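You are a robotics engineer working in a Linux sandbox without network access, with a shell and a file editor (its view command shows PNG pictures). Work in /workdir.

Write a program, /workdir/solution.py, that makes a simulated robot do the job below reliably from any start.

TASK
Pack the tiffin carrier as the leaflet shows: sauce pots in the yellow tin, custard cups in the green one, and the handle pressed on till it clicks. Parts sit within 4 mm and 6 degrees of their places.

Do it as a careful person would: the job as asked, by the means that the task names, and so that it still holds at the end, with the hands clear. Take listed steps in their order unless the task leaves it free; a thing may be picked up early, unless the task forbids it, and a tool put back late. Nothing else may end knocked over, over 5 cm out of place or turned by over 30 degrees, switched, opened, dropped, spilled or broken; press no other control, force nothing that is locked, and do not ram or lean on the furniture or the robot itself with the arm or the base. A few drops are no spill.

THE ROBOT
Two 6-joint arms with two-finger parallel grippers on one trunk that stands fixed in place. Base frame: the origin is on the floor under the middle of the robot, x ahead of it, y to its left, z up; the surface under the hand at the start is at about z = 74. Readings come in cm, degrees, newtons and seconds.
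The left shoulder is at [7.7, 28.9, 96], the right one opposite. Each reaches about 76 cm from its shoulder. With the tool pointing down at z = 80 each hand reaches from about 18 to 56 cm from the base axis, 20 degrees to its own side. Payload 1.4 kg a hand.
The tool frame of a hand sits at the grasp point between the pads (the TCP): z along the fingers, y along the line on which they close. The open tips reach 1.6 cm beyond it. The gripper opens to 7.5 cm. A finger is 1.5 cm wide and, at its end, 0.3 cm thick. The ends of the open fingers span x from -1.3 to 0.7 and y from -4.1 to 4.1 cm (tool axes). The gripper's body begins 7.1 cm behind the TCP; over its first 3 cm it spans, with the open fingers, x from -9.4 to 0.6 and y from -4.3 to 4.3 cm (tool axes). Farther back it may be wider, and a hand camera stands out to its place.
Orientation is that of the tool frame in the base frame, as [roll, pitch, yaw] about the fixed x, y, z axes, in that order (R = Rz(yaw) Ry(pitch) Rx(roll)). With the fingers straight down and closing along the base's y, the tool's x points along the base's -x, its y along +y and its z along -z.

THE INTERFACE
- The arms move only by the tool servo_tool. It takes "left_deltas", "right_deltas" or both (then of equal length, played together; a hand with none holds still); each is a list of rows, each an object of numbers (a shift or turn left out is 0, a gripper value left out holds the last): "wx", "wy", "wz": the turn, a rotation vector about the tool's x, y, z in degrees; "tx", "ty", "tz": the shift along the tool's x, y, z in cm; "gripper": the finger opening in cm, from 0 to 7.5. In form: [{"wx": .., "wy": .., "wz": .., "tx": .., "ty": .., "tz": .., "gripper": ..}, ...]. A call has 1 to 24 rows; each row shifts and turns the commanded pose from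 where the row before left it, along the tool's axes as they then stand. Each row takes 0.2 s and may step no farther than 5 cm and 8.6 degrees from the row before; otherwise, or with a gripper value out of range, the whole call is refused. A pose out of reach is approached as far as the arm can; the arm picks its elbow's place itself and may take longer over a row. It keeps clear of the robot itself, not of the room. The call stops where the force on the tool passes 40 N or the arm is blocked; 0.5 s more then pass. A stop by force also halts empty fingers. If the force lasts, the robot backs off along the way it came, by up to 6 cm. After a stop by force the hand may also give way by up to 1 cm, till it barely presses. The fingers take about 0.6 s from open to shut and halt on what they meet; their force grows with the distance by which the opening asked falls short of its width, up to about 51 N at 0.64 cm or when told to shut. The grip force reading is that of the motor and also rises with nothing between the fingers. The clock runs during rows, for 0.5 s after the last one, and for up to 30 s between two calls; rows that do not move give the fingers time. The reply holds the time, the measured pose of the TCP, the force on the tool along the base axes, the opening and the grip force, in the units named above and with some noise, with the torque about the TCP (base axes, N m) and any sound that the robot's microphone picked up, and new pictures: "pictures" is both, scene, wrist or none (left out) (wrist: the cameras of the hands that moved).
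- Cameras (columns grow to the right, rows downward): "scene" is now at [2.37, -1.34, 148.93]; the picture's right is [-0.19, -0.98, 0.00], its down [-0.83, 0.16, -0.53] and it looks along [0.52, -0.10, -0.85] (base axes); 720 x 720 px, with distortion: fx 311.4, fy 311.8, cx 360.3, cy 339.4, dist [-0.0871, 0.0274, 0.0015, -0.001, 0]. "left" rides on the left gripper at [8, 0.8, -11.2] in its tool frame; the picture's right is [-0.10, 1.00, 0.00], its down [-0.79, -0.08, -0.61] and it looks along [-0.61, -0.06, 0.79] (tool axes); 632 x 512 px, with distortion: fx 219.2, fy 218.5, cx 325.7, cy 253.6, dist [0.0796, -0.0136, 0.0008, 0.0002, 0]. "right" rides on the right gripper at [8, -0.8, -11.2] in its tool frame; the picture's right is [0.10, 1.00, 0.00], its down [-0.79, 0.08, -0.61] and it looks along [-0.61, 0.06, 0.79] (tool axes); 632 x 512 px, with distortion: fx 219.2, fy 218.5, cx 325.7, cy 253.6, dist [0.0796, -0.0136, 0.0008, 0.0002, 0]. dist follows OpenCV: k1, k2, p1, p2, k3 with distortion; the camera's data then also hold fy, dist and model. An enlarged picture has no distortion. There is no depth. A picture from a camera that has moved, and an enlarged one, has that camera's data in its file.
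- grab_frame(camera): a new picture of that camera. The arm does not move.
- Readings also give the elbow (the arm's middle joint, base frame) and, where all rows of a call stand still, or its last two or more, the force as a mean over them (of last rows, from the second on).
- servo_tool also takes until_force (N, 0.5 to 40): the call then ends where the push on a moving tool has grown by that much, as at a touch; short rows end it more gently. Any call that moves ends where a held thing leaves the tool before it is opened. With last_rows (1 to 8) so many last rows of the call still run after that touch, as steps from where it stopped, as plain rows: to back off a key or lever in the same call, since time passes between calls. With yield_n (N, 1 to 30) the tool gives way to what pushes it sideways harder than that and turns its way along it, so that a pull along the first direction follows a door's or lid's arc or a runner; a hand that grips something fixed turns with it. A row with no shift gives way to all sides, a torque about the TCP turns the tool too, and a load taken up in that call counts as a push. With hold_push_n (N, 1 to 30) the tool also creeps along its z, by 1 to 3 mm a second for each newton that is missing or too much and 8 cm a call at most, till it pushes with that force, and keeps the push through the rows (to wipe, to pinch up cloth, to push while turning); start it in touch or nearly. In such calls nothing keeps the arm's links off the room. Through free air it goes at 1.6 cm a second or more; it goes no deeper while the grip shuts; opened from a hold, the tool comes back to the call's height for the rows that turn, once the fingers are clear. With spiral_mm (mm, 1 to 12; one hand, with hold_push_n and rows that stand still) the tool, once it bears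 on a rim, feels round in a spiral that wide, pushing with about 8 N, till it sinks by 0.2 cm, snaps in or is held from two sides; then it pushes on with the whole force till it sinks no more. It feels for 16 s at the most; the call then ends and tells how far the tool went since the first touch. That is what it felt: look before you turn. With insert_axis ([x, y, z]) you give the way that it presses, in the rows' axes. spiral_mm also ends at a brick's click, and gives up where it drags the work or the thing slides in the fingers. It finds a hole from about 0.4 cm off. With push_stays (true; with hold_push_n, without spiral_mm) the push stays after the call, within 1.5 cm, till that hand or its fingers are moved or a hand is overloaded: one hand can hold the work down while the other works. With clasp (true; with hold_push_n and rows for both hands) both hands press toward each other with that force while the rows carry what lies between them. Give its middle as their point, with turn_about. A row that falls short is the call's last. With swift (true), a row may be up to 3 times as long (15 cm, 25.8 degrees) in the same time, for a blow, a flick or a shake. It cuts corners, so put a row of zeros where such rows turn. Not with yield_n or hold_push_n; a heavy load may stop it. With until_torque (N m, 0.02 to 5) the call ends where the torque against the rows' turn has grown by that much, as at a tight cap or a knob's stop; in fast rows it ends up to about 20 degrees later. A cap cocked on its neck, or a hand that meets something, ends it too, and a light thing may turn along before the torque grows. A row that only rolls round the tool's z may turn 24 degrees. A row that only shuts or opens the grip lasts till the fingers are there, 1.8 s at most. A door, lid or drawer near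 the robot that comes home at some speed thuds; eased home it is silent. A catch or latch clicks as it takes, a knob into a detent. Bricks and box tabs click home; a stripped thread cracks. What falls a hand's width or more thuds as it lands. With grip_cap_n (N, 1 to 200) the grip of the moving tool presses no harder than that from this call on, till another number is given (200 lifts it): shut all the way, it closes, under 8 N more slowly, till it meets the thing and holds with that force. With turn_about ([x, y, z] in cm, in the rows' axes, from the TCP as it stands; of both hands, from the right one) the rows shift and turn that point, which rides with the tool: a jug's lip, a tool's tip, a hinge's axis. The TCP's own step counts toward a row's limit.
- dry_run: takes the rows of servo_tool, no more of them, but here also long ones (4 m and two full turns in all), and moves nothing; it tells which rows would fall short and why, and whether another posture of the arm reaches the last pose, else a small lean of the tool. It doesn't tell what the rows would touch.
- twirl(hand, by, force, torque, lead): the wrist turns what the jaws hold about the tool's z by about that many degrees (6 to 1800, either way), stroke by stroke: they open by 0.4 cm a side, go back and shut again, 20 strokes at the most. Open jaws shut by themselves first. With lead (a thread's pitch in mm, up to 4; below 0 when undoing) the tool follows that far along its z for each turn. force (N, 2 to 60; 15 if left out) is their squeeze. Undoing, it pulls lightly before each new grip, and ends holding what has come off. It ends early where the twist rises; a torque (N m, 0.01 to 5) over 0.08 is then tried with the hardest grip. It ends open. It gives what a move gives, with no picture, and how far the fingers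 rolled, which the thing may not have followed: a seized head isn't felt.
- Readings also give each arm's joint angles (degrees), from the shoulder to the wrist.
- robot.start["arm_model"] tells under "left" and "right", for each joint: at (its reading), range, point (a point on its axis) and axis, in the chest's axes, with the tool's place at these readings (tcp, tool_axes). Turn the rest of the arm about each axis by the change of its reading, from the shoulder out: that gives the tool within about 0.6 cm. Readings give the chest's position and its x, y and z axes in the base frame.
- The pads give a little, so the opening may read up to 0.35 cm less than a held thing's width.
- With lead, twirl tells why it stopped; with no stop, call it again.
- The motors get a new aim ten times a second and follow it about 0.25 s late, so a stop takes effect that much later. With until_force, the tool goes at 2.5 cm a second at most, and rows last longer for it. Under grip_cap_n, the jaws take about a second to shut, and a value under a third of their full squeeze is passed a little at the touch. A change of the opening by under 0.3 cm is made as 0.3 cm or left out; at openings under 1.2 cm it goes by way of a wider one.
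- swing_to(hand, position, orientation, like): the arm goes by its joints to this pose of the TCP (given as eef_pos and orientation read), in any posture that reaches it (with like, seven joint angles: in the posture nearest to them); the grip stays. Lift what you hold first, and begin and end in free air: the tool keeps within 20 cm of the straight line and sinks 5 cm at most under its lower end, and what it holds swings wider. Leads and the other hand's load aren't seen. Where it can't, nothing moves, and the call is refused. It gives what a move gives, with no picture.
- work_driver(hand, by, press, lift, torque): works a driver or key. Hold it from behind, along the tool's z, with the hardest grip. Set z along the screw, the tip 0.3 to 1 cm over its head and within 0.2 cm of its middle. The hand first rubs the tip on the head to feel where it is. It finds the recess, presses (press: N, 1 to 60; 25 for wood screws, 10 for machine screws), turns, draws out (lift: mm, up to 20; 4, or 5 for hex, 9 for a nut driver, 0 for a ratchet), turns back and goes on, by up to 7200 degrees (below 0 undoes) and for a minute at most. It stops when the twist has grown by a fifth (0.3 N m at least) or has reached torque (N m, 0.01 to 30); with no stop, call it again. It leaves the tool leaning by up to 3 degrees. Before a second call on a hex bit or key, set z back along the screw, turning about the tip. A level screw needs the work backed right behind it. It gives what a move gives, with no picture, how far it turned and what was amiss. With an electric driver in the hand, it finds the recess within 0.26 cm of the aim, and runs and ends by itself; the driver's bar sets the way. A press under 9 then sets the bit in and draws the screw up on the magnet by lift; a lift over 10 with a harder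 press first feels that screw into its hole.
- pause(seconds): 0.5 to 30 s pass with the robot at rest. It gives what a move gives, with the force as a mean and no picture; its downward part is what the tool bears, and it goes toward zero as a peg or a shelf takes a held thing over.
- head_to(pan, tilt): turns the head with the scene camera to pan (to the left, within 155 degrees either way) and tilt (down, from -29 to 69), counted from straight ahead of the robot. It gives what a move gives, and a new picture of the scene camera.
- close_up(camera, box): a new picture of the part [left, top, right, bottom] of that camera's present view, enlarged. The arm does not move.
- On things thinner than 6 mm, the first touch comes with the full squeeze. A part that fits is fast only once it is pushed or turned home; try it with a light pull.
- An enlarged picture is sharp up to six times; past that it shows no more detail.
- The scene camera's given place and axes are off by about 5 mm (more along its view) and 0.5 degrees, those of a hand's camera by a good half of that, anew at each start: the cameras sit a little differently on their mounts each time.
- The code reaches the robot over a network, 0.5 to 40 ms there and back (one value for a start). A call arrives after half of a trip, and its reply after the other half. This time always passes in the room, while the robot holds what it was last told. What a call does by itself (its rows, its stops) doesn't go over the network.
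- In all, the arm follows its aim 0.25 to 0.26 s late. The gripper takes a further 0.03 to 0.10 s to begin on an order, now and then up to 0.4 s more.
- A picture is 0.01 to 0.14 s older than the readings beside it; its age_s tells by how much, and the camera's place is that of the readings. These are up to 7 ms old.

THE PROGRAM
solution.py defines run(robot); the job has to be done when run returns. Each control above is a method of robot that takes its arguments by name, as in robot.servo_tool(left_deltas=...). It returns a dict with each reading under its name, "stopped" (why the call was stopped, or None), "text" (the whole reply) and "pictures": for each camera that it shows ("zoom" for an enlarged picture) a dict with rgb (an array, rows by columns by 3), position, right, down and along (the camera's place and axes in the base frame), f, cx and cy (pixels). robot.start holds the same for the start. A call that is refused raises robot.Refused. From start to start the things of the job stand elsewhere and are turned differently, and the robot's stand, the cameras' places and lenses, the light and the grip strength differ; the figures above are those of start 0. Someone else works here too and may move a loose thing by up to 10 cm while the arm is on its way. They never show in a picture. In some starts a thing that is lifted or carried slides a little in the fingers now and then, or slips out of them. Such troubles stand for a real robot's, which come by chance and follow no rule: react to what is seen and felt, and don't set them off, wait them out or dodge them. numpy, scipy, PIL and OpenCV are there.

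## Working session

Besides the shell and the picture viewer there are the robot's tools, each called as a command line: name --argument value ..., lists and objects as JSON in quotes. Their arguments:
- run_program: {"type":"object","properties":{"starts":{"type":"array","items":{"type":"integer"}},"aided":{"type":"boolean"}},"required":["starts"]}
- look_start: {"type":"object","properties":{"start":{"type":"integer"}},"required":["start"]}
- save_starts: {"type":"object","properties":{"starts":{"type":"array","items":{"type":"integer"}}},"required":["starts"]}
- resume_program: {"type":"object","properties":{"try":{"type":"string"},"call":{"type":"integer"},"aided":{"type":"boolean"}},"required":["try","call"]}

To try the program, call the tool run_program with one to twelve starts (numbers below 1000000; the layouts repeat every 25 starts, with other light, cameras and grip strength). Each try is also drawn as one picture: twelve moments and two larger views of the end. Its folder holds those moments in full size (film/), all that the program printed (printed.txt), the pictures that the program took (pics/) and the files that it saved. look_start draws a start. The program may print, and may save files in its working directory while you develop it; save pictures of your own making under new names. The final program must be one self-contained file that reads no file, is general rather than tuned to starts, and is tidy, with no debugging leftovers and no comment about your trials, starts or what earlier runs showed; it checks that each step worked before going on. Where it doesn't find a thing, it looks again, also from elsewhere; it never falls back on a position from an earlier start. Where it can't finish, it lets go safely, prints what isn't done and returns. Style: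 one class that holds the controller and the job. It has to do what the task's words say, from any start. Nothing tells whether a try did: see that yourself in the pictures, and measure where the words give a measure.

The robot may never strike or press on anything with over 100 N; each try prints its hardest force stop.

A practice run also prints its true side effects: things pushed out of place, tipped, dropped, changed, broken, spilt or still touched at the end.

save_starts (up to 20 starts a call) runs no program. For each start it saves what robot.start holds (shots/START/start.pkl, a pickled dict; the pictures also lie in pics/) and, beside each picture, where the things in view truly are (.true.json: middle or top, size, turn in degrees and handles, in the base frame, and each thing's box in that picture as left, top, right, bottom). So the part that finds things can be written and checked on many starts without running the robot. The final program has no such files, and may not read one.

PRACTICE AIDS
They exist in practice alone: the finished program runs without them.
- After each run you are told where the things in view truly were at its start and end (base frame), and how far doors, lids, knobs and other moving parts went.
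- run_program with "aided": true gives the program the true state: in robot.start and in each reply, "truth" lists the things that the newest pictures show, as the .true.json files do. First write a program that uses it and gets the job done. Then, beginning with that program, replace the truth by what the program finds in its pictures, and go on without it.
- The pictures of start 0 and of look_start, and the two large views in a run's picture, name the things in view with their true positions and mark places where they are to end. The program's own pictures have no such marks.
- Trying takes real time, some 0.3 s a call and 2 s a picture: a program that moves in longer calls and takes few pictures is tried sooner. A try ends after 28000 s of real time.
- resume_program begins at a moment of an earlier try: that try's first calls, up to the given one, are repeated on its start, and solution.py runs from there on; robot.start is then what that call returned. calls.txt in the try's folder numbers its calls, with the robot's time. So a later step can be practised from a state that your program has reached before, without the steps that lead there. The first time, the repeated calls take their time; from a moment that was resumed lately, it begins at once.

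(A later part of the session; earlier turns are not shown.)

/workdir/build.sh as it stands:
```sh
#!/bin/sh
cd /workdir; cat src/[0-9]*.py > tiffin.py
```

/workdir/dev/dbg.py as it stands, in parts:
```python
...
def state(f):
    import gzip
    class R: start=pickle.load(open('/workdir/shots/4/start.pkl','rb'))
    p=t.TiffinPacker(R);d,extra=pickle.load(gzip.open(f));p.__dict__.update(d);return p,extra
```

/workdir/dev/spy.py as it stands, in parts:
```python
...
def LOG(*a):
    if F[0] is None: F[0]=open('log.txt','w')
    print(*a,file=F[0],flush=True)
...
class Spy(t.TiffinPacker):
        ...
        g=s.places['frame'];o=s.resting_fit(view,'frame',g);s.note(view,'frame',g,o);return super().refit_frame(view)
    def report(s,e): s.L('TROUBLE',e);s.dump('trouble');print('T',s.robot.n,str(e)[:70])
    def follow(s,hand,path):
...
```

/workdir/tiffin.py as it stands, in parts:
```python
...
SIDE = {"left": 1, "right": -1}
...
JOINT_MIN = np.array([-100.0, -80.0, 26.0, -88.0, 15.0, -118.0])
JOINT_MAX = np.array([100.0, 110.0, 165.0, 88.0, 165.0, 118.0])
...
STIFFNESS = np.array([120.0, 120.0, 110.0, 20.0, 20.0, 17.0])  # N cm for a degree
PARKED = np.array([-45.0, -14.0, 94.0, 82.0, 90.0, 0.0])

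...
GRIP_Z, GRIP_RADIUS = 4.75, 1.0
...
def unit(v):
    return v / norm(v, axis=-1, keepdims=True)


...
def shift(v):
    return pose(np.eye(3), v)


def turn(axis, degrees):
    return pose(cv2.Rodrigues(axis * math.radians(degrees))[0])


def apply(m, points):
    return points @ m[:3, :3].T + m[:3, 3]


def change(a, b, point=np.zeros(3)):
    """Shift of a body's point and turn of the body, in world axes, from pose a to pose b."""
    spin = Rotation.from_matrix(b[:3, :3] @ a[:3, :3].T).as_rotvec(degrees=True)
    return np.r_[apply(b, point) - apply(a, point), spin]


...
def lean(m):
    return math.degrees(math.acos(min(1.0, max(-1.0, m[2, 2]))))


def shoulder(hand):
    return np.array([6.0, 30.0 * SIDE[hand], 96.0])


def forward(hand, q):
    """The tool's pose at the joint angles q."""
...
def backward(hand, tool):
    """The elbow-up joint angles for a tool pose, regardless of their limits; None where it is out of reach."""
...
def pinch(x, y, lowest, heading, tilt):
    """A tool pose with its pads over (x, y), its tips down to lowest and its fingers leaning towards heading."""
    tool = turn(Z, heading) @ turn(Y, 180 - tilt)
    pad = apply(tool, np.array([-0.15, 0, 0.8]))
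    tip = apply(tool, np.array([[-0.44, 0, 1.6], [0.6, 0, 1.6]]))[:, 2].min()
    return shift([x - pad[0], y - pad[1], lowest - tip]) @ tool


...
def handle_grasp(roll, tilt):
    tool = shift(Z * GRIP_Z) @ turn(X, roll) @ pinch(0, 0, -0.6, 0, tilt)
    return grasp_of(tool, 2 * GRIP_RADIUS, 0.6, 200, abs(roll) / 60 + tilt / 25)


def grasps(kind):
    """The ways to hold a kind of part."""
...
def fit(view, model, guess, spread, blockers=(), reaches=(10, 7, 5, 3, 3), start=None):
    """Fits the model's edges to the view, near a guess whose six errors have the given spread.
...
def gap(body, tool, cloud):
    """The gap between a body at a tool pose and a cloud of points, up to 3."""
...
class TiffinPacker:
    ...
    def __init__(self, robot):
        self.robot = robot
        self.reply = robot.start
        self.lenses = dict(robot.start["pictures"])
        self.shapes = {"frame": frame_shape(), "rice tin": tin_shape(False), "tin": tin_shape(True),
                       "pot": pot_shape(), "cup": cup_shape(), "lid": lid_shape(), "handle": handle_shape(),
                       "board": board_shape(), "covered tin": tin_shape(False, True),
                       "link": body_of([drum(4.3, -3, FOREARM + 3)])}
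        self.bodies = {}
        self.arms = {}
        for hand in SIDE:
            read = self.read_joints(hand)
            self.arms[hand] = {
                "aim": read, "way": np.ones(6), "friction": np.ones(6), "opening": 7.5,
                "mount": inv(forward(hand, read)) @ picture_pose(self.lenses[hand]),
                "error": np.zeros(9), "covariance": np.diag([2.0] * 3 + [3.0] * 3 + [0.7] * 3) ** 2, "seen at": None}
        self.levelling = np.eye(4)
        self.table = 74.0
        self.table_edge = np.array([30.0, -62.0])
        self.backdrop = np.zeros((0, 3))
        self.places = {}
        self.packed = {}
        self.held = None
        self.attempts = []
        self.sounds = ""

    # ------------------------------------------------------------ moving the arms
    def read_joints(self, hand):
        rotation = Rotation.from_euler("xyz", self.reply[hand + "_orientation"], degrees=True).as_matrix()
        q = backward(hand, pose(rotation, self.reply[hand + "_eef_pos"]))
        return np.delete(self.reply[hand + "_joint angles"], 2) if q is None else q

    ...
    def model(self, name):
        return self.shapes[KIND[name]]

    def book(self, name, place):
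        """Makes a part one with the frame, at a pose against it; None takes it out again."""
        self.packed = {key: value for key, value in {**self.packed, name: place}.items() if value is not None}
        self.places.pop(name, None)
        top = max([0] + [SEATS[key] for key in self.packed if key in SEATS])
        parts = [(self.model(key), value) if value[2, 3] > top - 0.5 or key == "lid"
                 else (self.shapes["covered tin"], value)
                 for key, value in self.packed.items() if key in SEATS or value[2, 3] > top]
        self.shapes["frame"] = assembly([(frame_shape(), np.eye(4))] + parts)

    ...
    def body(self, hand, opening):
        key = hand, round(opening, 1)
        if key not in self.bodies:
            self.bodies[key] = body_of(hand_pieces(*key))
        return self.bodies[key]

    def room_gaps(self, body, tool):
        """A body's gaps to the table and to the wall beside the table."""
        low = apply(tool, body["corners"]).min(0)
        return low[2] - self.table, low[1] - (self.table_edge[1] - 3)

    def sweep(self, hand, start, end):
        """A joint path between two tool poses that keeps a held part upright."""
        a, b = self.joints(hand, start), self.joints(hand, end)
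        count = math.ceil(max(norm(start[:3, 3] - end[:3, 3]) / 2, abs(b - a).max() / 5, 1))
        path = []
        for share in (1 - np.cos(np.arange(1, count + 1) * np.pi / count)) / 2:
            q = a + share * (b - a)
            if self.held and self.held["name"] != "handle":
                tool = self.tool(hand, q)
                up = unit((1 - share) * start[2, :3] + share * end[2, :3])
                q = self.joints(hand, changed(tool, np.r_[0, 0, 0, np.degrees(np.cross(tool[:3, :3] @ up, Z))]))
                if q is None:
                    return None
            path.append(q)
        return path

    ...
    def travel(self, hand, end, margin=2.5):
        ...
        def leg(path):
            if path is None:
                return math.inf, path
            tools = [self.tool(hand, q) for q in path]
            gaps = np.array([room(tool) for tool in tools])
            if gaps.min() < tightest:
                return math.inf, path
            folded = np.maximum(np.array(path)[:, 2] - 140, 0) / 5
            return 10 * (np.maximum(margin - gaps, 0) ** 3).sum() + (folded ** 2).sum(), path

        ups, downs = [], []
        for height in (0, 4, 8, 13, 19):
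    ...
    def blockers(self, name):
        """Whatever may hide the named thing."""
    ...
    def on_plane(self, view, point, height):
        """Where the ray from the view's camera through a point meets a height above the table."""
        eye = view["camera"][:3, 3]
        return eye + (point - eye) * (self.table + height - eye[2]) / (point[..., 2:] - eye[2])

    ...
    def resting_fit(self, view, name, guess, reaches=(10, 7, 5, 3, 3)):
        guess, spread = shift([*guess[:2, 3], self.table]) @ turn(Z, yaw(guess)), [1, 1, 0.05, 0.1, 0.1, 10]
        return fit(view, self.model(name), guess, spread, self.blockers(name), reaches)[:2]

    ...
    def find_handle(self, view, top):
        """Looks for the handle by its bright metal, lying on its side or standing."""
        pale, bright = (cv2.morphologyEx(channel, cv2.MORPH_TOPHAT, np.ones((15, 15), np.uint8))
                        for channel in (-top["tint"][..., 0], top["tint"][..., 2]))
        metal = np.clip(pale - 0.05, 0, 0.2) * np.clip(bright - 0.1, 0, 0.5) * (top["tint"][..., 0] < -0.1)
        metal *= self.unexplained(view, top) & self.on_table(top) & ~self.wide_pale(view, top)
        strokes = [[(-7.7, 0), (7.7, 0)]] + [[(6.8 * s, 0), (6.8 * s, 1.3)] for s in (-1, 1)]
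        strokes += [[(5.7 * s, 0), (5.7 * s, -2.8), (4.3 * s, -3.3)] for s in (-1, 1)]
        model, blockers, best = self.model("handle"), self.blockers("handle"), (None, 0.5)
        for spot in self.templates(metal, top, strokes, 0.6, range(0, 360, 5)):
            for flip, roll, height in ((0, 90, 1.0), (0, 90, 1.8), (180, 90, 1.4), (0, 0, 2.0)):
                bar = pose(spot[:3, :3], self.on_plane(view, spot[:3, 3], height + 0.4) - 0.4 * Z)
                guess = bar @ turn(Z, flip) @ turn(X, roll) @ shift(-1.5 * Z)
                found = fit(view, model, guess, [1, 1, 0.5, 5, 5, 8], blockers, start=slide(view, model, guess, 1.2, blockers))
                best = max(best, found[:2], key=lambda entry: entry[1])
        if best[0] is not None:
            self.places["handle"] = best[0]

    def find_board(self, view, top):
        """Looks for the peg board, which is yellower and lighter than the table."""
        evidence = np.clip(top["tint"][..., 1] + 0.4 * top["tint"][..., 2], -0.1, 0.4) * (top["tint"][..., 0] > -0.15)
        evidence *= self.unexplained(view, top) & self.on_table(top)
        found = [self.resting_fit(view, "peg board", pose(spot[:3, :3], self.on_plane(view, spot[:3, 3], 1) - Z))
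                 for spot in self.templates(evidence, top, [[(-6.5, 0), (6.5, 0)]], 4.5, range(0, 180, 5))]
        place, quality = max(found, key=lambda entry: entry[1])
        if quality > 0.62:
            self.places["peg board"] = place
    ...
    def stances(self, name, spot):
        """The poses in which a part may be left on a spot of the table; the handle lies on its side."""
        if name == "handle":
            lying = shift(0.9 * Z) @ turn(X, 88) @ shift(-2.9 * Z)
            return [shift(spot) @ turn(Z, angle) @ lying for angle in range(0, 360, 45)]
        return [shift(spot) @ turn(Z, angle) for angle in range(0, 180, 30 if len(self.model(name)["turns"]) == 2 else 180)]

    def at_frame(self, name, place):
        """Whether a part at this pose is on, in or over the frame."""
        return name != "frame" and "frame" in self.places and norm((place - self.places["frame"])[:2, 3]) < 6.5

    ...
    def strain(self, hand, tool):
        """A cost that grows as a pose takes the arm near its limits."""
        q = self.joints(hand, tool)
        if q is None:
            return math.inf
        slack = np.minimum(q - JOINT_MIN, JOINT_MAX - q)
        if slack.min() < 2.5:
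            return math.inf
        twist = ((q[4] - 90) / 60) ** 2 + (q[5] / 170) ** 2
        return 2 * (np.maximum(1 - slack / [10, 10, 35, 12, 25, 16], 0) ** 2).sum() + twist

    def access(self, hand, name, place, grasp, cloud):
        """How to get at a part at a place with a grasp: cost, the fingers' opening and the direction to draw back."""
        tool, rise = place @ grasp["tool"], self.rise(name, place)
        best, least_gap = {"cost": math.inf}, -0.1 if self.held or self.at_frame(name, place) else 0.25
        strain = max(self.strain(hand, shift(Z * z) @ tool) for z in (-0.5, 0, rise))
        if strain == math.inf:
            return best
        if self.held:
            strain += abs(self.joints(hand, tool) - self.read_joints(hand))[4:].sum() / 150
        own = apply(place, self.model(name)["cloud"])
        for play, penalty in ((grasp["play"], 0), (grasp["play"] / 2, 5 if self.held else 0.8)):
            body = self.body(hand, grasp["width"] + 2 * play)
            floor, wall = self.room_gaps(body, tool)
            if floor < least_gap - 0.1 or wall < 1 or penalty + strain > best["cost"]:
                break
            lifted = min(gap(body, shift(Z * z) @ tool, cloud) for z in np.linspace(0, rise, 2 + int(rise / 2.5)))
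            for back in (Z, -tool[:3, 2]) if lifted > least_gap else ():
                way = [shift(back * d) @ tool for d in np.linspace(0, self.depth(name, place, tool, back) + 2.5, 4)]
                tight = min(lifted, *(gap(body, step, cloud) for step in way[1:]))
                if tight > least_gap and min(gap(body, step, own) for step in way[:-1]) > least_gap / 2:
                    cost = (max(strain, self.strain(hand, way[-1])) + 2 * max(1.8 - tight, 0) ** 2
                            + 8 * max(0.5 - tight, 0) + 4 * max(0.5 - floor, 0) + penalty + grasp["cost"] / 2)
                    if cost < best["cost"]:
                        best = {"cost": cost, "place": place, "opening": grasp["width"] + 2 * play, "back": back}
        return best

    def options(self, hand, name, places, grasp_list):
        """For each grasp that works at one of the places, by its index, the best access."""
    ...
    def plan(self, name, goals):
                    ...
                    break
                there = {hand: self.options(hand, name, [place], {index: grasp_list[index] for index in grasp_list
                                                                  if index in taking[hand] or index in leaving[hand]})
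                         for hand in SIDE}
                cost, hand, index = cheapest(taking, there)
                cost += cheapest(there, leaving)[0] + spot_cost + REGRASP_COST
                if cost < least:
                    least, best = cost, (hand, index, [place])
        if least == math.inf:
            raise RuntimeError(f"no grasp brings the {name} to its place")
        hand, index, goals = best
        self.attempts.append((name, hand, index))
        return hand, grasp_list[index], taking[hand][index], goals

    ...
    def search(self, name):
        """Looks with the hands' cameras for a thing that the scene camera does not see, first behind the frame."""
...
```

```bash
cd /workdir; for s in 1 7 0 2; do echo == $s; grep "PACKED\|TROUBLE\|heard\|SEARCH\|Trace\|Error" runs/023_start$s/log.txt | cut -c1-150; done
```

```text
== 1
 88   110s PACKED blue tin [0.04 0.03 0.79] true [([-0.05, -0.09, 3.3], 0)]
154   196s PACKED yellow tin [0.02 0.01 5.27] true [([-0.05, -0.09, 7.8], 0)]
223   288s PACKED first pot [-2.58  0.05  5.99] true [([-2.83, -0.05, 7.4], 0)]
283   372s PACKED second pot [2.69 0.06 5.99] true [([-2.83, -0.05, 7.4], 0), ([2.47, 0.03, 7.4], 0)]
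330   417s PACKED green tin [-0.03  0.04  9.75] true [([-0.14, -0.03, 12.3], 0)]
382   465s PACKED first cup [ 2.73  0.13 10.47] true [([2.61, 0.07, 11.8], 0)]
421   505s PACKED second cup [-2.73 -0.05 10.47] true [([-2.88, -0.14, 11.8], 0), ([2.61, 0.07, 11.8], 0)]
427   513s TROUBLE the lid is not where it was
470   560s PACKED lid [ 0.07  0.03 14.12] true [([-0.19, -0.12, 15.7], 0)]
514   610s NOT PACKED handle [ 0.05  0.08 16.41] true [([-0.09, 0.05, 19.3], 0)]
   TEXT heard: snap
538   642s PACKED handle [ 0.11  0.08 16.4 ] true [([0.0, 0.0, 19.2], 0)]
== 7
 90   107s PACKED blue tin [ 0.05 -0.08  0.79] true [([0.08, -0.06, 3.3], 0)]
155   194s PACKED yellow tin [ 0.04 -0.09  5.27] true [([0.08, -0.06, 7.8], 0)]
182   239s TROUBLE the first pot is not where it was
224   290s PACKED first pot [-2.64 -0.23  5.99] true [([-2.55, -0.08, 7.4], 0)]
296   378s PACKED second pot [ 2.73 -0.12  5.99] true [([2.78, -0.11, 7.4], 0), ([-2.54, -0.22, 7.4], 0)]
339   424s PACKED green tin [ 0.03 -0.05  9.75] true [([0.08, -0.06, 12.3], 0)]
373   465s PACKED first cup [ 2.61 -0.01 10.47] true [([2.7, -0.05, 11.8], 0)]
442   527s PACKED second cup [-2.62 -0.06 10.47] true [([2.62, 0.02, 11.8], 0), ([-2.55, -0.08, 11.8], 0)]
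484   570s PACKED lid [-0.02 -0.08 14.12] true [([0.21, 0.09, 15.7], 0)]
534   624s NOT PACKED handle [-0.03  0.   16.39] true [([0.0, 0.0, 19.3], 0)]
   TEXT heard: snap
557   656s PACKED handle [-0.12 -0.09 16.4 ] true [([0.0, 0.0, 19.2], 0)]
== 0
 18    25s TROUBLE the frame is not where it was
 98   123s PACKED blue tin [ 0.02 -0.11  0.79] true [([0.22, 0.01, 3.3], 0)]
163   205s PACKED yellow tin [-0.01 -0.03  5.27] true [([0.13, 0.05, 7.8], 0)]
223   285s PACKED first pot [-2.75 -0.07  5.99] true [([-2.6, 0.06, 7.4], 0)]
298   375s PACKED second pot [ 2.68 -0.04  5.99] true [([2.77, 0.08, 7.4], 0), ([-2.51, 0.02, 7.4], 0)]
334   415s PACKED green tin [ 0.02 -0.06  9.75] true [([0.13, 0.05, 12.3], 0)]
386   463s PACKED first cup [-2.67 -0.03 10.47] true [([-2.51, 0.02, 11.8], 0)]
421   504s PACKED second cup [ 2.76 -0.06 10.47] true [([2.86, 0.04, 11.8], 0), ([-2.51, 0.02, 11.8], 0)]
466   548s PACKED lid [-0.13 -0.15 14.12] true [([0.13, 0.05, 15.7], 0)]
473   555s TROUBLE the handle is not where it was
524   611s NOT PACKED handle [-0.08 -0.17 16.45] true [([0.0, 0.0, 19.3], 0)]
   TEXT heard: snap
552   647s PACKED handle [-0.1  -0.17 16.4 ] true [([0.0, 0.0, 19.2], 0)]
== 2
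 88   108s PACKED blue tin [0.17 0.1  0.79] true [([-0.09, 0.04, 3.3], 0)]
145   169s PACKED yellow tin [0.07 0.01 5.27] true [([0.04, 0.09, 7.8], 0)]
219   255s PACKED first pot [2.65 0.06 5.99] true [([-2.43, 0.12, 7.4], 0)]
287   340s PACKED second pot [-2.54  0.01  5.99] true [([2.77, 0.18, 7.4], 0), ([-2.43, 0.12, 7.4], 0)]
298   352s TROUBLE the right arm was stopped: row 1 (row 1: the arm would meet the robot's body; short by 0.6 cm and 0.0 degrees)
308   365s TROUBLE the right arm was stopped: row 1 (row 1: the arm would meet the robot's body; short by 0.6 cm and 1.0 degrees)
318   379s TROUBLE the right arm was stopped: row 2 (row 2: the arm would meet the robot's body; short by 0.4 cm and 0.0 degrees)
372   434s PACKED green tin [-0.04  0.05  9.75] true [([0.17, 0.15, 12.3], 0)]
435   491s PACKED first cup [ 2.57  0.07 10.47] true [([-2.43, 0.12, 11.8], 0)]
489   544s PACKED second cup [-2.74  0.06 10.47] true [([-2.47, 0.03, 11.8], 0), ([2.82, 0.05, 11.8], 0)]
539   591s PACKED lid [-0.01  0.12 14.12] true [([0.26, 0.11, 15.7], 0)]
541   591s TROUBLE no grasp brings the handle to its place
543   591s TROUBLE no grasp brings the handle to its place
545   591s TROUBLE no grasp brings the handle to its place
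547   591s TROUBLE no grasp brings the handle to its place
549   591s TROUBLE no grasp brings the handle to its place
551   591s TROUBLE no grasp brings the handle to its place
553   591s TROUBLE no grasp brings the handle to its place
555   591s TROUBLE no grasp brings the handle to its place
557   591s TROUBLE no grasp brings the handle to its place
559   591s TROUBLE no grasp brings the handle to its place
```

```bash
cd /workdir; for s in 1 7 0 2; do echo == $s; grep "TRUE\|REL" runs/023_start$s/log.txt | cut -c10-150 | sed 's/, [0-9.]*\], 0)/]/g' | paste - - - | cut -c1-230; done; sed -n '/PRESS/,$p' runs/023_start7/log.txt | grep "push\|heard" | tail -9 | cut -c1-200;  sed -n '/PRESS/,$p' runs/023_start0/log.txt | grep "push\|heard" | tail -9 | cut -c1-200
```

```text
== 1
s   TRUE held [([-2.83, -0.05, 7.7], 1)] est [-2.63  0.02  6.16] open 5.6	s   TRUE open [([-2.83, -0.05]]	s   REL [-2.5   0.01  5.9 ] lean 1.1
s   TRUE held [([-2.83, -0.05], ([2.47, 0.03, 7.7], 1)] est [ 2.55 -0.    6.08] open 5.6	s   TRUE open [([-2.83, -0.05], ([2.47, 0.03]]	s   REL [2.62 0.12 5.94] lean 3.1
s   TRUE held [([2.61, 0.07, 11.9], 1)] est [ 2.65  0.08 10.47] open 5.6	s   TRUE open [([2.61, 0.07]]	s   REL [ 2.67  0.06 10.47] lean 2.1
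s   TRUE held [([-2.88, -0.14], ([2.61, 0.07]] est [-2.68 -0.03 10.6 ] open 5.6	s   TRUE open [([-2.88, -0.14], ([2.61, 0.07]]	s   REL [-2.65 -0.01 10.42] lean 3.5
== 7
s   TRUE held [([-2.55, -0.08, 7.5], 1)] est [-2.57 -0.2   6.01] open 5.6	s   TRUE open [([-2.55, -0.08]]	s   REL [-2.45 -0.28  5.83] lean 2.4
s   TRUE held [([2.78, -0.11, 7.8], 1), ([-2.55, -0.08]] est [ 2.7  -0.16  6.26] open 5.6	s   TRUE open [([2.78, -0.11], ([-2.54, -0.22]]	s   REL [ 2.65 -0.12  5.92] lean 0.5
s   TRUE held [([2.69, 0.09, 12.0], 1)] est [ 2.58  0.02 10.63] open 5.6	s   TRUE open [([2.7, -0.05]]	s   REL [ 2.59 -0.01 10.44] lean 0.1
s   TRUE held [([2.62, 0.02], ([-2.55, -0.08, 11.9], 1)] est [-2.53 -0.02 10.43] open 5.6	s   TRUE open [([2.62, 0.02], ([-2.48, -0.0]]	s   REL [-2.58 -0.06 10.44] lean 0.3
== 0
s   TRUE held [([-2.6, 0.06]] est [-2.68 -0.04  6.12] open 5.6	s   TRUE open [([-2.6, 0.06]]	s   REL [-2.52 -0.06  5.82] lean 1.2
s   TRUE held [([2.77, 0.08, 7.6], 1), ([-2.6, 0.06]] est [ 2.61 -0.08  6.14] open 5.6	s   TRUE open [([2.77, 0.08], ([-2.51, 0.02]]	s   REL [ 2.49 -0.09  5.89] lean 1.4
s   TRUE held [([-2.51, 0.02, 11.9], 3)] est [-2.65 -0.06 10.5 ] open 5.6	s   TRUE open [([-2.51, 0.02]]	s   REL [-2.67 -0.02 10.46] lean 0.5
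s   TRUE held [([2.86, 0.04], ([-2.51, 0.02]] est [ 2.74 -0.05 10.65] open 5.6	s   TRUE open [([2.86, 0.04], ([-2.51, 0.02]]	s   REL [ 2.73 -0.05 10.42] lean 0.2
== 2
s   TRUE held [([-2.43, 0.12]] est [ 2.72 -0.01  6.06] open 5.6	s   TRUE open [([-2.43, 0.12]]	s   REL [2.55 0.01 5.92] lean 0.3
s   TRUE held [([2.77, 0.18, 7.6], 1), ([-2.43, 0.12]] est [-2.6  -0.    6.09] open 5.6	s   TRUE open [([2.77, 0.18], ([-2.43, 0.12]]	s   REL [-2.33  0.01  5.78] lean 2.0
s   TRUE held [([-2.43, 0.12, 12.1], 3)] est [ 2.55  0.05 10.64] open 5.6	s   TRUE open [([-2.43, 0.12]]	s   REL [ 2.55  0.07 10.44] lean 0.2
s   TRUE held [([-2.47, 0.03], ([2.69, -0.01, 12.0], 3)] est [-2.68  0.08 10.62] open 5.6	s   TRUE open [([-2.47, 0.03], ([2.82, 0.05]]	s   REL [-2.75  0.05 10.42] lean 0.5
544   638s   push [47.1  -8.09 96.23] lead [-0.   2.4  2.   0.3 -0.2 -0.5] F [-3.1, -0.3, 5.3] [-0.02, -0.21, -0.11]
545   639s   push [47.06 -8.12 96.14] lead [-0.   3.6  2.6  1.2 -0.1 -0.5] F [-4.5, -1.7, 9.6] [-0.03, -0.2, -0.11]
546   640s   push [47.04 -8.14 96.07] lead [-0.   4.6  3.3  1.6 -0.1 -0.6] F [-4.5, -1.6, 13.4] [-0.11, -0.13, -0.12]
547   642s   push [47.03 -8.14 95.99] lead [ 0.   5.5  4.2  2.  -0.  -0.8] F [-6.7, -2.7, 15.3] [-0.12, -0.2, -0.11]
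548   643s   push [47.   -8.18 95.86] lead [ 0.   6.6  4.9  2.7 -0.  -0.8] F [-1.8, -1.1, 21.0] [-0.19, -0.05, -0.07]
   TEXT heard: snap
549   644s   push [46.86 -8.27 95.6 ] lead [ 0.1  7.5  5.3  3.   0.1 -0.9] F [-4.8, -1.3, 21.6] [-0.2, -0.25, -0.1]
550   646s   push [47.05 -8.11 96.19] lead [ 0.   1.   0.8 -0.6 -0.2 -0.3] F [-9.6, -5.0, -0.8] [0.04, -0.31, -0.08]
552   650s   push [45.9  -7.96 99.82] lead [ 0.8 -2.  -0.3  0.4  0.7  0.8] F [0.4, -0.6, -4.1] [0.03, -0.04, 0.06]
539   629s   push [ 47.03 -11.96  95.55] lead [0.2 2.6 1.  1.4 0.3 0.5] F [-0.4, 0.3, 6.1] [-0.2, 0.1, 0.08]
540   631s   push [ 47.02 -11.97  95.52] lead [0.3 3.6 1.8 1.6 0.4 0.4] F [1.4, 0.6, 10.2] [-0.27, 0.1, 0.1]
541   632s   push [ 47.   -11.94  95.42] lead [0.2 4.6 2.5 2.1 0.7 0.4] F [-1.2, -0.5, 13.2] [-0.27, 0.12, 0.01]
542   633s   push [ 46.97 -11.98  95.37] lead [0.2 5.7 3.  2.8 1.1 0.3] F [1.0, 0.6, 18.1] [-0.3, 0.1, 0.02]
543   635s   push [ 46.88 -12.    95.23] lead [0.2 6.7 3.6 3.  1.3 0.2] F [0.0, 0.2, 19.9] [-0.24, 0.02, 0.02]
   TEXT heard: snap
544   636s   push [ 46.86 -12.02  95.03] lead [0.2 7.5 4.2 3.1 1.7 0.2] F [-4.7, -0.5, 21.3] [-0.28, -0.12, -0.01]
545   638s   push [ 47.09 -11.77  95.65] lead [ 0.2 -0.9 -1.5  0.1 -0.3  0.8] F [0.6, -0.8, -0.6] [-0.08, -0.23, 0.05]
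547   641s   push [ 46.   -11.41  99.02] lead [ 0.4  0.9 -2.2  1.4  0.5  0.3] F [-4.8, -3.0, -3.8] [0.09, -0.06, 0.06]
```

```bash
cd /workdir; awk '$1>=288 && $1<=345' runs/023_start2/log.txt | grep -v " err \|fit#" | cut -c1-190; ls runs/023_start2/*.pkz | tail -22 | head -4
```

```text
289   340s SURVEY missing [] table 73.08 handle [ 0.7 -0.5 -1.1] 0; frame [ 0.7 -0.2 -0.9] -1
289   340s PLAN green tin right grasp [-0.  -0.4  3.2] lean 16 direct [ 46.6 -13.5  82.8] yaw 111 cost 0.6 0.2s
291   347s   travel right [ 28.4 -28.4  82.1] rest [ 0.5 -0.   0.1 -0.6 -1.9 -1.5] q [  4.  -1. 142.  29.  88.  -2.]
294   349s   settle 2 from [ 0.57 -0.25 -2.02 -1.02 -1.62 -1.46] to [-0.12  0.08  0.02  0.75  0.61  0.22] fr [1.  1.1 0.5 1.  1.1 1.1]
296   351s   straight rest [ 0.28 -0.02 -0.18  0.04 -0.45 -0.06] open 2.26 grip 0.0
298   352s TROUBLE the right arm was stopped: row 1 (row 1: the arm would meet the robot's body; short by 0.6 cm and 0.0 degrees)
299   357s   travel right [ 21.7 -46.9 107.2] rest [ 0.4  0.1  0.2  0.9 -0.2  1.1] q [-45. -15.  95.  81.  91.   1.]
301   357s SURVEY missing [] table 73.08 handle [ 0.7 -0.5 -1.1] 0; frame [ 0.7 -0.2 -0.9] -1
301   357s PLAN green tin right grasp [-0.  -0.4  3.2] lean 16 direct [ 46.6 -13.5  82.8] yaw 111 cost 0.6 0.2s
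302   361s   travel right [ 28.4 -28.4  82.1] rest [-0.7 -0.5 -0.2 -1.1  0.2 -2. ] q [  4.  -0. 141.  28.  88.  -2.]
304   362s   settle 1 from [-0.66 -0.34 -2.24 -1.    0.24 -1.82] to [ 0.07  0.13  0.15  0.39 -0.17  1.02] fr [1.  1.1 0.5 1.  1.1 1.1]
306   364s   straight rest [ 0.19 -0.09 -0.12 -0.13 -0.34 -0.28] open 2.26 grip 0.1
308   365s TROUBLE the right arm was stopped: row 1 (row 1: the arm would meet the robot's body; short by 0.6 cm and 1.0 degrees)
310   371s   travel right [ 21.6 -46.9 107.2] rest [ 0.4 -0.1  0.2  1.3  0.2  0.9] q [-45. -16.  96.  81.  91.   1.]
312   371s SURVEY missing [] table 73.08 handle [ 0.7 -0.5 -1. ] 0; frame [ 0.7 -0.2 -0.9] -1
312   371s PLAN green tin right grasp [-0.  -0.5  3.2] lean 25 direct [ 46.6 -13.5  82.8] yaw 111 cost 1.5 0.2s
313   376s   travel right [ 28.3 -28.4  82. ] rest [-0.6 -0.8 -0.  -1.1 -0.5 -2.7] q [  5.  -7. 150.  18.  88.  -2.]
316   378s   settle 2 from [-0.58 -0.82 -2.05 -1.09 -0.49 -2.71] to [-0.16  0.03  0.01 -0.09  0.26  0.03] fr [1.  1.1 0.5 1.  1.  1.1]
318   379s TROUBLE the right arm was stopped: row 2 (row 2: the arm would meet the robot's body; short by 0.4 cm and 0.0 degrees)
319   384s   travel right [ 21.6 -46.9 107.2] rest [ 0.7  0.1  0.1  1.4 -0.3  0.6] q [-46. -16.  96.  81.  91.  -0.]
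321   384s SURVEY missing [] table 73.08 handle [ 0.7 -0.5 -1. ] 0; frame [ 0.7 -0.2 -0.9] -1
321   384s PLAN green tin right grasp [-0.  -0.4  3.2] lean 16 direct [ 46.6 -13.5  82.8] yaw 111 cost 0.6 0.2s
322   389s   travel right [ 28.4 -28.4  82.1] rest [-0.5 -0.5  0.  -0.7 -0.5 -2.2] q [  5.   0. 141.  28.  88.  -2.]
324   390s   settle 1 from [-0.48 -0.39 -1.96 -0.71 -0.53 -2.04] to [ 0.09 -0.06  0.03 -0.18 -0.12  0.87] fr [1.  1.1 0.5 1.  1.  1.1]
326   392s   straight rest [-0.11  0.02  0.02  0.11  0.01  0.04] open 2.26 grip 0.2
333   398s   settle 6 from [-0.11 -0.01 -0.38  0.09 -0.01  0.06] to [-0.08  0.01 -0.34  0.19 -0.2   0.19] fr [1.  1.1 0.5 1.  1.  1.1]
335   401s   straight rest [ 0.35  0.09  0.26  0.11 -0.09  0.03] open 0.26 grip 50.0
338   408s   travel right [ 46.4 -13.6  95.5] rest [ 0.7 -0.2 -0.5 -0.  -0.2 -0.6] q [22. 35. 61. 72. 89. -1.]
344   411s   settle 3 from [ 0.59  0.24  0.42 -0.28  1.45 -0.05] to [ 0.05 -0.    0.02 -0.76  2.55 -0.05] fr [1.  1.1 0.5 1.  1.  1.1]
runs/023_start2/s437_second_cup.pkz
runs/023_start2/s491_lid.pkz
runs/023_start2/s541_handle.pkz
runs/023_start2/s541_trouble.pkz
```

```bash
cd /workdir; python3 - <<'EOF'
s=open('dev/dbg.py').read()
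s=s.replace("p.__dict__.update(d);return p,extra","p.__dict__.update(d);p.book('none',None);return p,extra")
open('dev/dbg.py','w').write(s)
EOF
cat > /tmp/a.py <<'EOF'
import sys; sys.path.insert(0,'/workdir/dev')
from dbg import *
from tiffin import *
p,(name,goals)=state('runs/023_start2/s541_handle.pkz')
pl=p.places[name];print(p.table,p.table_edge,apply(pl,p.model(name)['centre']),pl[:3,:3],p.places['peg board'][:3,3])
print('lowest',apply(pl,p.model(name)['cloud'])[:,2].min()-p.table, 'grip',apply(pl,Z*GRIP_Z))
gl=dict(enumerate(grasps('handle')))
for h in SIDE:
    print(h,'take',{i:round(w['cost'],1) for i,w in p.options(h,name,[pl],gl).items()})
    print(h,'leave',{i:round(w['cost'],1) for i,w in p.options(h,name,goals,gl).items()})
cloud=p.cloud(name)
for i,g in gl.items():
  for a in (0,180):
    tool=pl@turn(Z,a)@g['tool'];b=p.body('right',3.2)
    if p.strain('right',tool)<9: print(i,a,'%.1f'%p.strain('right',tool),np.round(p.room_gaps(b,tool),2),'%.2f'%gap(b,tool,cloud),'%.2f'%gap(b,tool,apply(pl,p.model(name)['cloud'])),'lean %.0f'%(180-lean(tool)))
EOF
python3 /tmp/a.py; ls runs/023_start2/pics | tail -2
```

```text
73.07913308270149 [ 21.85 -69.05] [ 54.99 -49.96  74.17] [[-0.94  0.09  0.34]
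 [ 0.35  0.1   0.93]
 [ 0.04  0.99 -0.13]] [ 46.31 -45.32  73.08]
lowest -0.31328350706134245 grip [ 55.64 -48.2   73.93]
left take {}
left leave {3: np.float64(1.3), 10: np.float64(2.4), 11: np.float64(1.3), 18: np.float64(2.2), 19: np.float64(1.9), 25: np.float64(3.3), 26: np.float64(2.3), 27: np.float64(2.3), 34: np.float64(2.9), 35: np.float64(2.4), 38: np.float64(3.4), 39: np.float64(2.6)}
right take {}
right leave {4: np.float64(0.5), 5: np.float64(0.9), 6: np.float64(1.6), 7: np.float64(3.2), 8: np.float64(0.5), 9: np.float64(0.9), 10: np.float64(1.5), 11: np.float64(2.4), 12: np.float64(1.1), 13: np.float64(1.6), 14: np.float64(2.6), 15: np.float64(4.4), 16: np.float64(1.1), 17: np.float64(1.6), 18: np.float64(2.4), 19: np.float64(3.7), 20: np.float64(1.6), 21: np.float64(2.3), 22: np.float64(2.9), 24: np.float64(1.6), 25: np.float64(2.2), 26: np.float64(2.8), 28: np.float64(2.3), 29: np.float64(3.1), 30: np.float64(3.8), 32: np.float64(2.3), 33: np.float64(3.0), 34: np.float64(3.7)}
3 180 2.5 [-5.58 23.08] -1.78 0.63 lean 93
10 180 1.9 [-1.12 22.71] -0.34 0.63 lean 69
11 180 1.1 [-1.13 22.61] -0.88 0.63 lean 72
18 180 0.4 [-0.76 22.14] 0.03 0.63 lean 45
19 180 0.3 [-0.78 22.07] -0.15 0.63 lean 54
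26 180 0.2 [-0.54 21.99] 0.47 0.60 lean 38
27 180 0.2 [-0.55 21.99] 0.14 0.60 lean 49
34 180 0.1 [-0.27 21.28] 0.76 0.60 lean 32
35 180 0.1 [-0.29 21.9 ] 0.46 0.60 lean 45
37 180 1.3 [ 0.04 18.5 ] 1.01 0.63 lean 14
38 180 0.0 [ 0.03 19.57] 0.96 0.63 lean 28
39 180 0.0 [ 0.01 20.58] 0.80 0.63 lean 43
45 180 1.1 [ 0.03 15.83] 1.15 0.45 lean 15
46 180 0.0 [ 0.01 16.76] 1.17 0.42 lean 28
47 180 0.0 [ 0.   17.75] 0.69 0.25 lean 43
57 180 1.7 [-0.41 10.03] 1.33 -0.15 lean 26
58 180 0.2 [-0.42 13.14] 1.57 -0.26 lean 35
59 180 0.1 [-0.44 15.02] 0.35 -0.41 lean 47
604_zoom.json
604_zoom.png
```

```bash
cd /workdir; cp solution.py /tmp/sol_spy.py; cat > solution.py <<'EOF'
import sys; sys.path.insert(0,'/workdir/dev')
from spy import *
from tiffin import *
import re
def run(robot):
    p=Spy(robot);h='right';start=forward(h,p.read_joints(h));first=True
    for az in (-40,0,40,75):
      for tilt,head in ((0,0),(16,0),(35,0),(0,90),(0,-90),(-8,0)):
        out=[]
        for r in (14,17,20,22,24,26,29,32):
            spot=shoulder(h)+apply(turn(Z,az),r*X);spot[2]=92
            tool=shift(spot)@turn(Z,az+head)@turn(Y,180-tilt)
            seq=[start,shift(-6*unit(shoulder(h)-spot)*[1,1,0])@tool,tool]+[shift(-Z*k)@tool for k in range(1,19)]
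            rows=[dict(zip(("tx","ty","tz","wx","wy","wz"),change(np.eye(4),inv(a)@b).tolist())) for a,b in zip(seq,seq[1:])]
            try: txt=robot.dry_run(right_deltas=rows)['text']
            except robot.Refused as e: txt='REF '+str(e)
            if first and 'body' in txt: LOG(txt[:600]);first=False
            m=re.search(r'row (\d+)[^\n]*',txt)
            q=backward(h,seq[min(int(m.group(1)),20)] if m else seq[-1])
            out.append(('%d:z%d %s J3 %d'%(r,94-int(m.group(1)),'B' if 'body' in m.group(0) else 'o',q[2] if q is not None else 0)) if m else '%d:ok'%r)
        LOG(az,tilt,head,' | '.join(out))
EOF
```

```text
(no output)
```

run_program --starts '[2]' --aided true

```text
start 2: the program ran to its end; ended at 5 s after 192 calls; force stops 0; side effects: none; picture: runs/024_start2/film.png
truly, at the start (base frame, cm): carrier frame middle [50.9, -11.9, 82.8], turned -46.0 degrees; blue tin middle [32.2, 11.8, 76.5], turned -122.0 degrees; yellow tin middle [52.2, 5.8, 76.5], turned 4.0 degrees; green tin middle [28.2, -28.2, 76.5], turned 94.0 degrees; sauce pot middle [61.0, 24.3, 75.4], turned 120.0 degrees; sauce pot middle [39.9, 32.1, 75.4], turned 17.0 degrees; custard cup middle [41.6, -27.4, 75.3], turned -70.0 degrees; custard cup middle [27.0, -49.9, 75.3], turned 171.0 degrees; cream lid middle [54.7, -31.3, 75.6], turned -168.0 degrees; carrier handle middle [54.3, -49.5, 75.2], turned 159.0 degrees; peg board middle [45.7, -45.0, 75.1], turned -69.0 degrees; copper cooler middle [32.0, 80.6, 79.1], turned -90.0 degrees
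truly, at the end (base frame, cm): carrier frame middle [50.9, -11.9, 82.8], turned -46.0 degrees; blue tin middle [32.2, 11.8, 76.5], turned -122.0 degrees; yellow tin middle [52.2, 5.8, 76.5], turned 4.0 degrees; green tin middle [28.2, -28.2, 76.5], turned 94.0 degrees; sauce pot middle [61.0, 24.3, 75.4], turned 120.0 degrees; sauce pot middle [39.9, 32.1, 75.4], turned 17.0 degrees; custard cup middle [41.6, -27.4, 75.3], turned -70.0 degrees; custard cup middle [27.0, -49.9, 75.3], turned 171.0 degrees; cream lid middle [54.7, -31.3, 75.6], turned -168.0 degrees; carrier handle middle [54.3, -49.5, 75.2], turned 159.0 degrees; peg board middle [45.7, -45.0, 75.1], turned -69.0 degrees; copper cooler middle [32.0, 80.6, 79.1], turned -90.0 degrees
```

```bash
cd /workdir; cat runs/024_start2/log.txt | cut -c1-220
```

```text
right hand would fall short: row 3, 4, 5, 6, 7, 8, 9, 10, 11, 12, 13, 14, 15, 16, 17, 18, 19, 20 (row 3: the arm would meet the robot's body; short by 0.4 cm and 0.0 degrees; no clear posture reaches the last pose from h
-40 0 0 14:z91 B J3 135 | 17:z86 B J3 138 | 20:z75 B J3 141 | 22:z75 B J3 136 | 24:z74 B J3 132 | 26:ok | 29:ok | 32:ok
-40 16 0 14:z92 B J3 142 | 17:z92 B J3 138 | 20:z86 B J3 145 | 22:z77 B J3 152 | 24:z77 B J3 147 | 26:z77 B J3 142 | 29:ok | 32:ok
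-40 35 0 14:z93 B J3 148 | 17:z92 B J3 151 | 20:z92 B J3 148 | 22:z92 B J3 146 | 24:z82 B J3 161 | 26:z82 B J3 157 | 29:z81 B J3 152 | 32:ok
-40 0 90 14:z87 B J3 149 | 17:z87 B J3 144 | 20:z80 B J3 147 | 22:ok | 24:ok | 26:ok | 29:ok | 32:ok
-40 0 -90 14:z87 B J3 149 | 17:z87 B J3 144 | 20:z84 B J3 143 | 22:z80 B J3 143 | 24:ok | 26:ok | 29:ok | 32:ok
-40 -8 0 14:z88 B J3 136 | 17:z87 B J3 131 | 20:ok | 22:ok | 24:ok | 26:ok | 29:ok | 32:ok
0 0 0 14:z91 B J3 135 | 17:z75 B J3 149 | 20:ok | 22:ok | 24:ok | 26:ok | 29:ok | 32:ok
0 16 0 14:z92 B J3 142 | 17:z92 B J3 138 | 20:z77 B J3 156 | 22:z77 B J3 152 | 24:ok | 26:ok | 29:ok | 32:ok
0 35 0 14:z93 B J3 148 | 17:z92 B J3 151 | 20:z92 B J3 148 | 22:z92 B J3 146 | 24:z81 B J3 162 | 26:ok | 29:ok | 32:ok
0 0 90 14:z87 B J3 149 | 17:ok | 20:ok | 22:ok | 24:ok | 26:ok | 29:ok | 32:ok
0 0 -90 14:z87 B J3 149 | 17:ok | 20:ok | 22:ok | 24:ok | 26:ok | 29:ok | 32:ok
0 -8 0 14:z88 B J3 136 | 17:ok | 20:ok | 22:ok | 24:ok | 26:ok | 29:ok | 32:ok
40 0 0 14:z91 B J3 135 | 17:z87 B J3 137 | 20:z75 B J3 141 | 22:z75 B J3 136 | 24:ok | 26:ok | 29:ok | 32:ok
40 16 0 14:z92 B J3 142 | 17:z92 B J3 138 | 20:z86 B J3 145 | 22:z77 B J3 152 | 24:z77 B J3 147 | 26:z77 B J3 142 | 29:ok | 32:ok
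40 35 0 14:z93 B J3 148 | 17:z92 B J3 151 | 20:z92 B J3 148 | 22:z92 B J3 146 | 24:z82 B J3 161 | 26:z82 B J3 157 | 29:ok | 32:ok
40 0 90 14:z87 B J3 149 | 17:z87 B J3 144 | 20:z84 B J3 143 | 22:z83 B J3 140 | 24:z81 B J3 138 | 26:z80 B J3 134 | 29:ok | 32:ok
40 0 -90 14:z87 B J3 149 | 17:z87 B J3 144 | 20:z80 B J3 147 | 22:z74 B J3 146 | 24:ok | 26:ok | 29:ok | 32:ok
40 -8 0 14:z88 B J3 136 | 17:z87 B J3 131 | 20:ok | 22:ok | 24:ok | 26:ok | 29:ok | 32:ok
75 0 0 14:z91 B J3 135 | 17:z87 B J3 137 | 20:z87 B J3 130 | 22:z87 B J3 126 | 24:z87 B J3 121 | 26:z87 B J3 116 | 29:z87 B J3 109 | 32:z87 B J3 100
75 16 0 14:z92 B J3 142 | 17:z92 B J3 138 | 20:z87 B J3 143 | 22:z87 B J3 140 | 24:z87 B J3 136 | 26:z87 B J3 132 | 29:z87 B J3 125 | 32:z87 B J3 118
75 35 0 14:z93 B J3 148 | 17:z92 B J3 151 | 20:z92 B J3 148 | 22:z92 B J3 146 | 24:z87 B J3 153 | 26:z87 B J3 150 | 29:z87 B J3 144 | 32:z87 B J3 138
75 0 90 14:z89 B J3 145 | 17:z87 B J3 144 | 20:z87 B J3 138 | 22:z87 B J3 134 | 24:z87 B J3 130 | 26:z87 B J3 126 | 29:z87 B J3 119 | 32:z87 B J3 111
75 0 -90 14:z89 B J3 145 | 17:z87 B J3 144 | 20:z87 B J3 138 | 22:z87 B J3 134 | 24:z87 B J3 130 | 26:z87 B J3 126 | 29:z87 B J3 119 | 32:z87 B J3 111
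75 -8 0 14:z88 B J3 136 | 17:z87 B J3 131 | 20:z87 B J3 124 | 22:z87 B J3 119 | 24:z87 B J3 114 | 26:z87 B J3 109 | 29:z87 B J3 100 | 32:z87 B J3 91
```

```bash
cd /workdir; cat > dev/ed.py <<'EOF'
def sub(f,a,b):
    f='/workdir/'+f;s=open(f).read();assert s.count(a)==1,(f,s.count(a),a);open(f,'w').write(s.replace(a,b))
def between(f,a,b,new):
    f='/workdir/'+f;s=open(f).read();i=s.index(a);j=s.index(b,i) if b else len(s);open(f,'w').write(s[:i]+new+s[j:])
G,S,MA,M,V,P,J=['src/%s.py'%n for n in('1_geometry','2_shapes','3_matching','4_motion','5_seeing','6_planning','7_job')]
EOF
python3 - <<'EOF'
import sys; sys.path.insert(0,'dev')
from ed import *
sub(G,"PARKED =","PLATE_FRONT, PLATE_TOP, COLUMN_RADIUS = 15.5, 85.5, 6.5\nPARKED =")
sub(M,'''    def sweep(self''','''    def own_gap(self, hand, q):
        """A hand's gap, at these joint readings, to the plate that carries the arms and to its own arm's column."""
        corners = self.body(hand, 4.0)["corners"]
        x, y, z = apply(forward(hand, q), corners[corners[:, 2] > -14]).T
        column = np.hypot(x - shoulder(hand)[0], y - shoulder(hand)[1]) - COLUMN_RADIUS
        return min(np.maximum(x - PLATE_FRONT, z - PLATE_TOP).min(), column.min())

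    def sweep(self''')
sub(M,'''            if gaps.min() < tightest:
                return math.inf, path
            folded = np.maximum(np.array(path)[:, 2] - 140, 0) / 5
            return 10 * (np.maximum(margin - gaps, 0) ** 3).sum() + (folded ** 2).sum(), path
''','''            if gaps.min() < tightest:
                return math.inf, path
            folded = np.maximum(np.array(path)[:, 2] - 140, 0) / 5
            cramped = np.maximum([2 - self.own_gap(hand, q) for q in path], 0)
            return 10 * (np.maximum(margin - gaps, 0) ** 3 + cramped ** 3).sum() + (folded ** 2).sum(), path
''')
sub(P,'''        slack = np.minimum(q - JOINT_MIN, JOINT_MAX - q)
        if slack.min() < 2.5:
            return math.inf
        twist = ((q[4] - 90) / 60) ** 2 + (q[5] / 170) ** 2
        return 2 * (np.maximum(1 - slack / [10, 10, 35, 12, 25, 16], 0) ** 2).sum() + twist
''','''        slack, room = np.minimum(q - JOINT_MIN, JOINT_MAX - q), self.own_gap(hand, q)
        if slack.min() < 2.5 or room < 0.8:
            return math.inf
        twist = ((q[4] - 90) / 60) ** 2 + (q[5] / 170) ** 2
        return 2 * (np.maximum(1 - slack / [10, 10, 35, 12, 25, 16], 0) ** 2).sum() + twist + max(2.5 - room, 0) ** 2
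''')
sub(P,'''        best, least_gap = {"cost": math.inf}, -0.1 if self.held or self.at_frame(name, place) else 0.25
''','''        best, least_gap = {"cost": math.inf}, (-0.1 if self.held or self.at_frame(name, place) else 0.25) - self.daring
''')
sub(P,'''        if least == math.inf:
            raise RuntimeError(f"no grasp brings''','''        if least == math.inf:
            self.daring = min(self.daring + 0.2, 0.4)
            raise RuntimeError(f"no grasp brings''')
sub(P,"for step in way[:-1]) > least_gap / 2:","for step in way[:-1]) > min(least_gap, 0.1):")
sub(M,"        self.attempts = []\n","        self.attempts = []\n        self.daring = 0.0\n")
sub(M,'''        self.places.pop(name, None)
        top =''','''        self.places.pop(name, None)
        self.daring = 0.0
        top =''')
sub(V,'''        if best[0] is not None:
            self.places["handle"] = best[0]
''','''        if best[0] is not None:
            self.places["handle"] = self.lying_fit(view, best[0])[0]

    def lying_fit(self, view, guess):
        """Fits the handle, which may lean on other things but cannot reach below the table."""
        model = self.model("handle")
        place, quality, _ = fit(view, model, guess, [1, 1, 0.3, 5, 5, 8], self.blockers("handle"))
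        points = apply(place, model["cloud"])
        lowest = points[points[:, 2].argmin()]
        return shift(self.on_plane(view, lowest, max(lowest[2] - self.table, 0)) - lowest) @ place, quality
''')
sub(J,'''            if name == "handle":
                place, quality, _ = fit(view, self.model(name), place, [1, 1, 0.3, 5, 5, 8], self.blockers(name))
            else:
                place, quality = self.resting_fit(view, name, place)
''','''            place, quality = self.lying_fit(view, place) if name == "handle" else self.resting_fit(view, name, place)
''')
sub(S,"pinch(0, 0, -0.6, 0, tilt)","pinch(0, 0, -0.55, 0, tilt)")
open('solution.py','w').write("import sys; sys.path.insert(0,'/workdir/dev')\nfrom spy import *\n")
EOF
./build.sh; cat > sm <<'EOF'
#!/bin/sh
# sm RUNNUMBER : summary of troubles
for d in runs/$1_start*; do echo "== $d $(grep -c ' PACKED' $d/log.txt) packed"; grep "NOT PACKED [^h]\|TROUBLE\|heard\|SEARCH\|Trace\|Error" $d/log.txt | cut -c1-150; done
EOF
chmod +x sm; sed -i "s/def report(s,e): s.L('TROUBLE',e);s.dump('trouble');print('T',s.robot.n,str(e)\[:70\])/def report(s,e): s.L('TROUBLE',e);s.dump('trouble')/" dev/spy.py
```

```text
(no output)
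```

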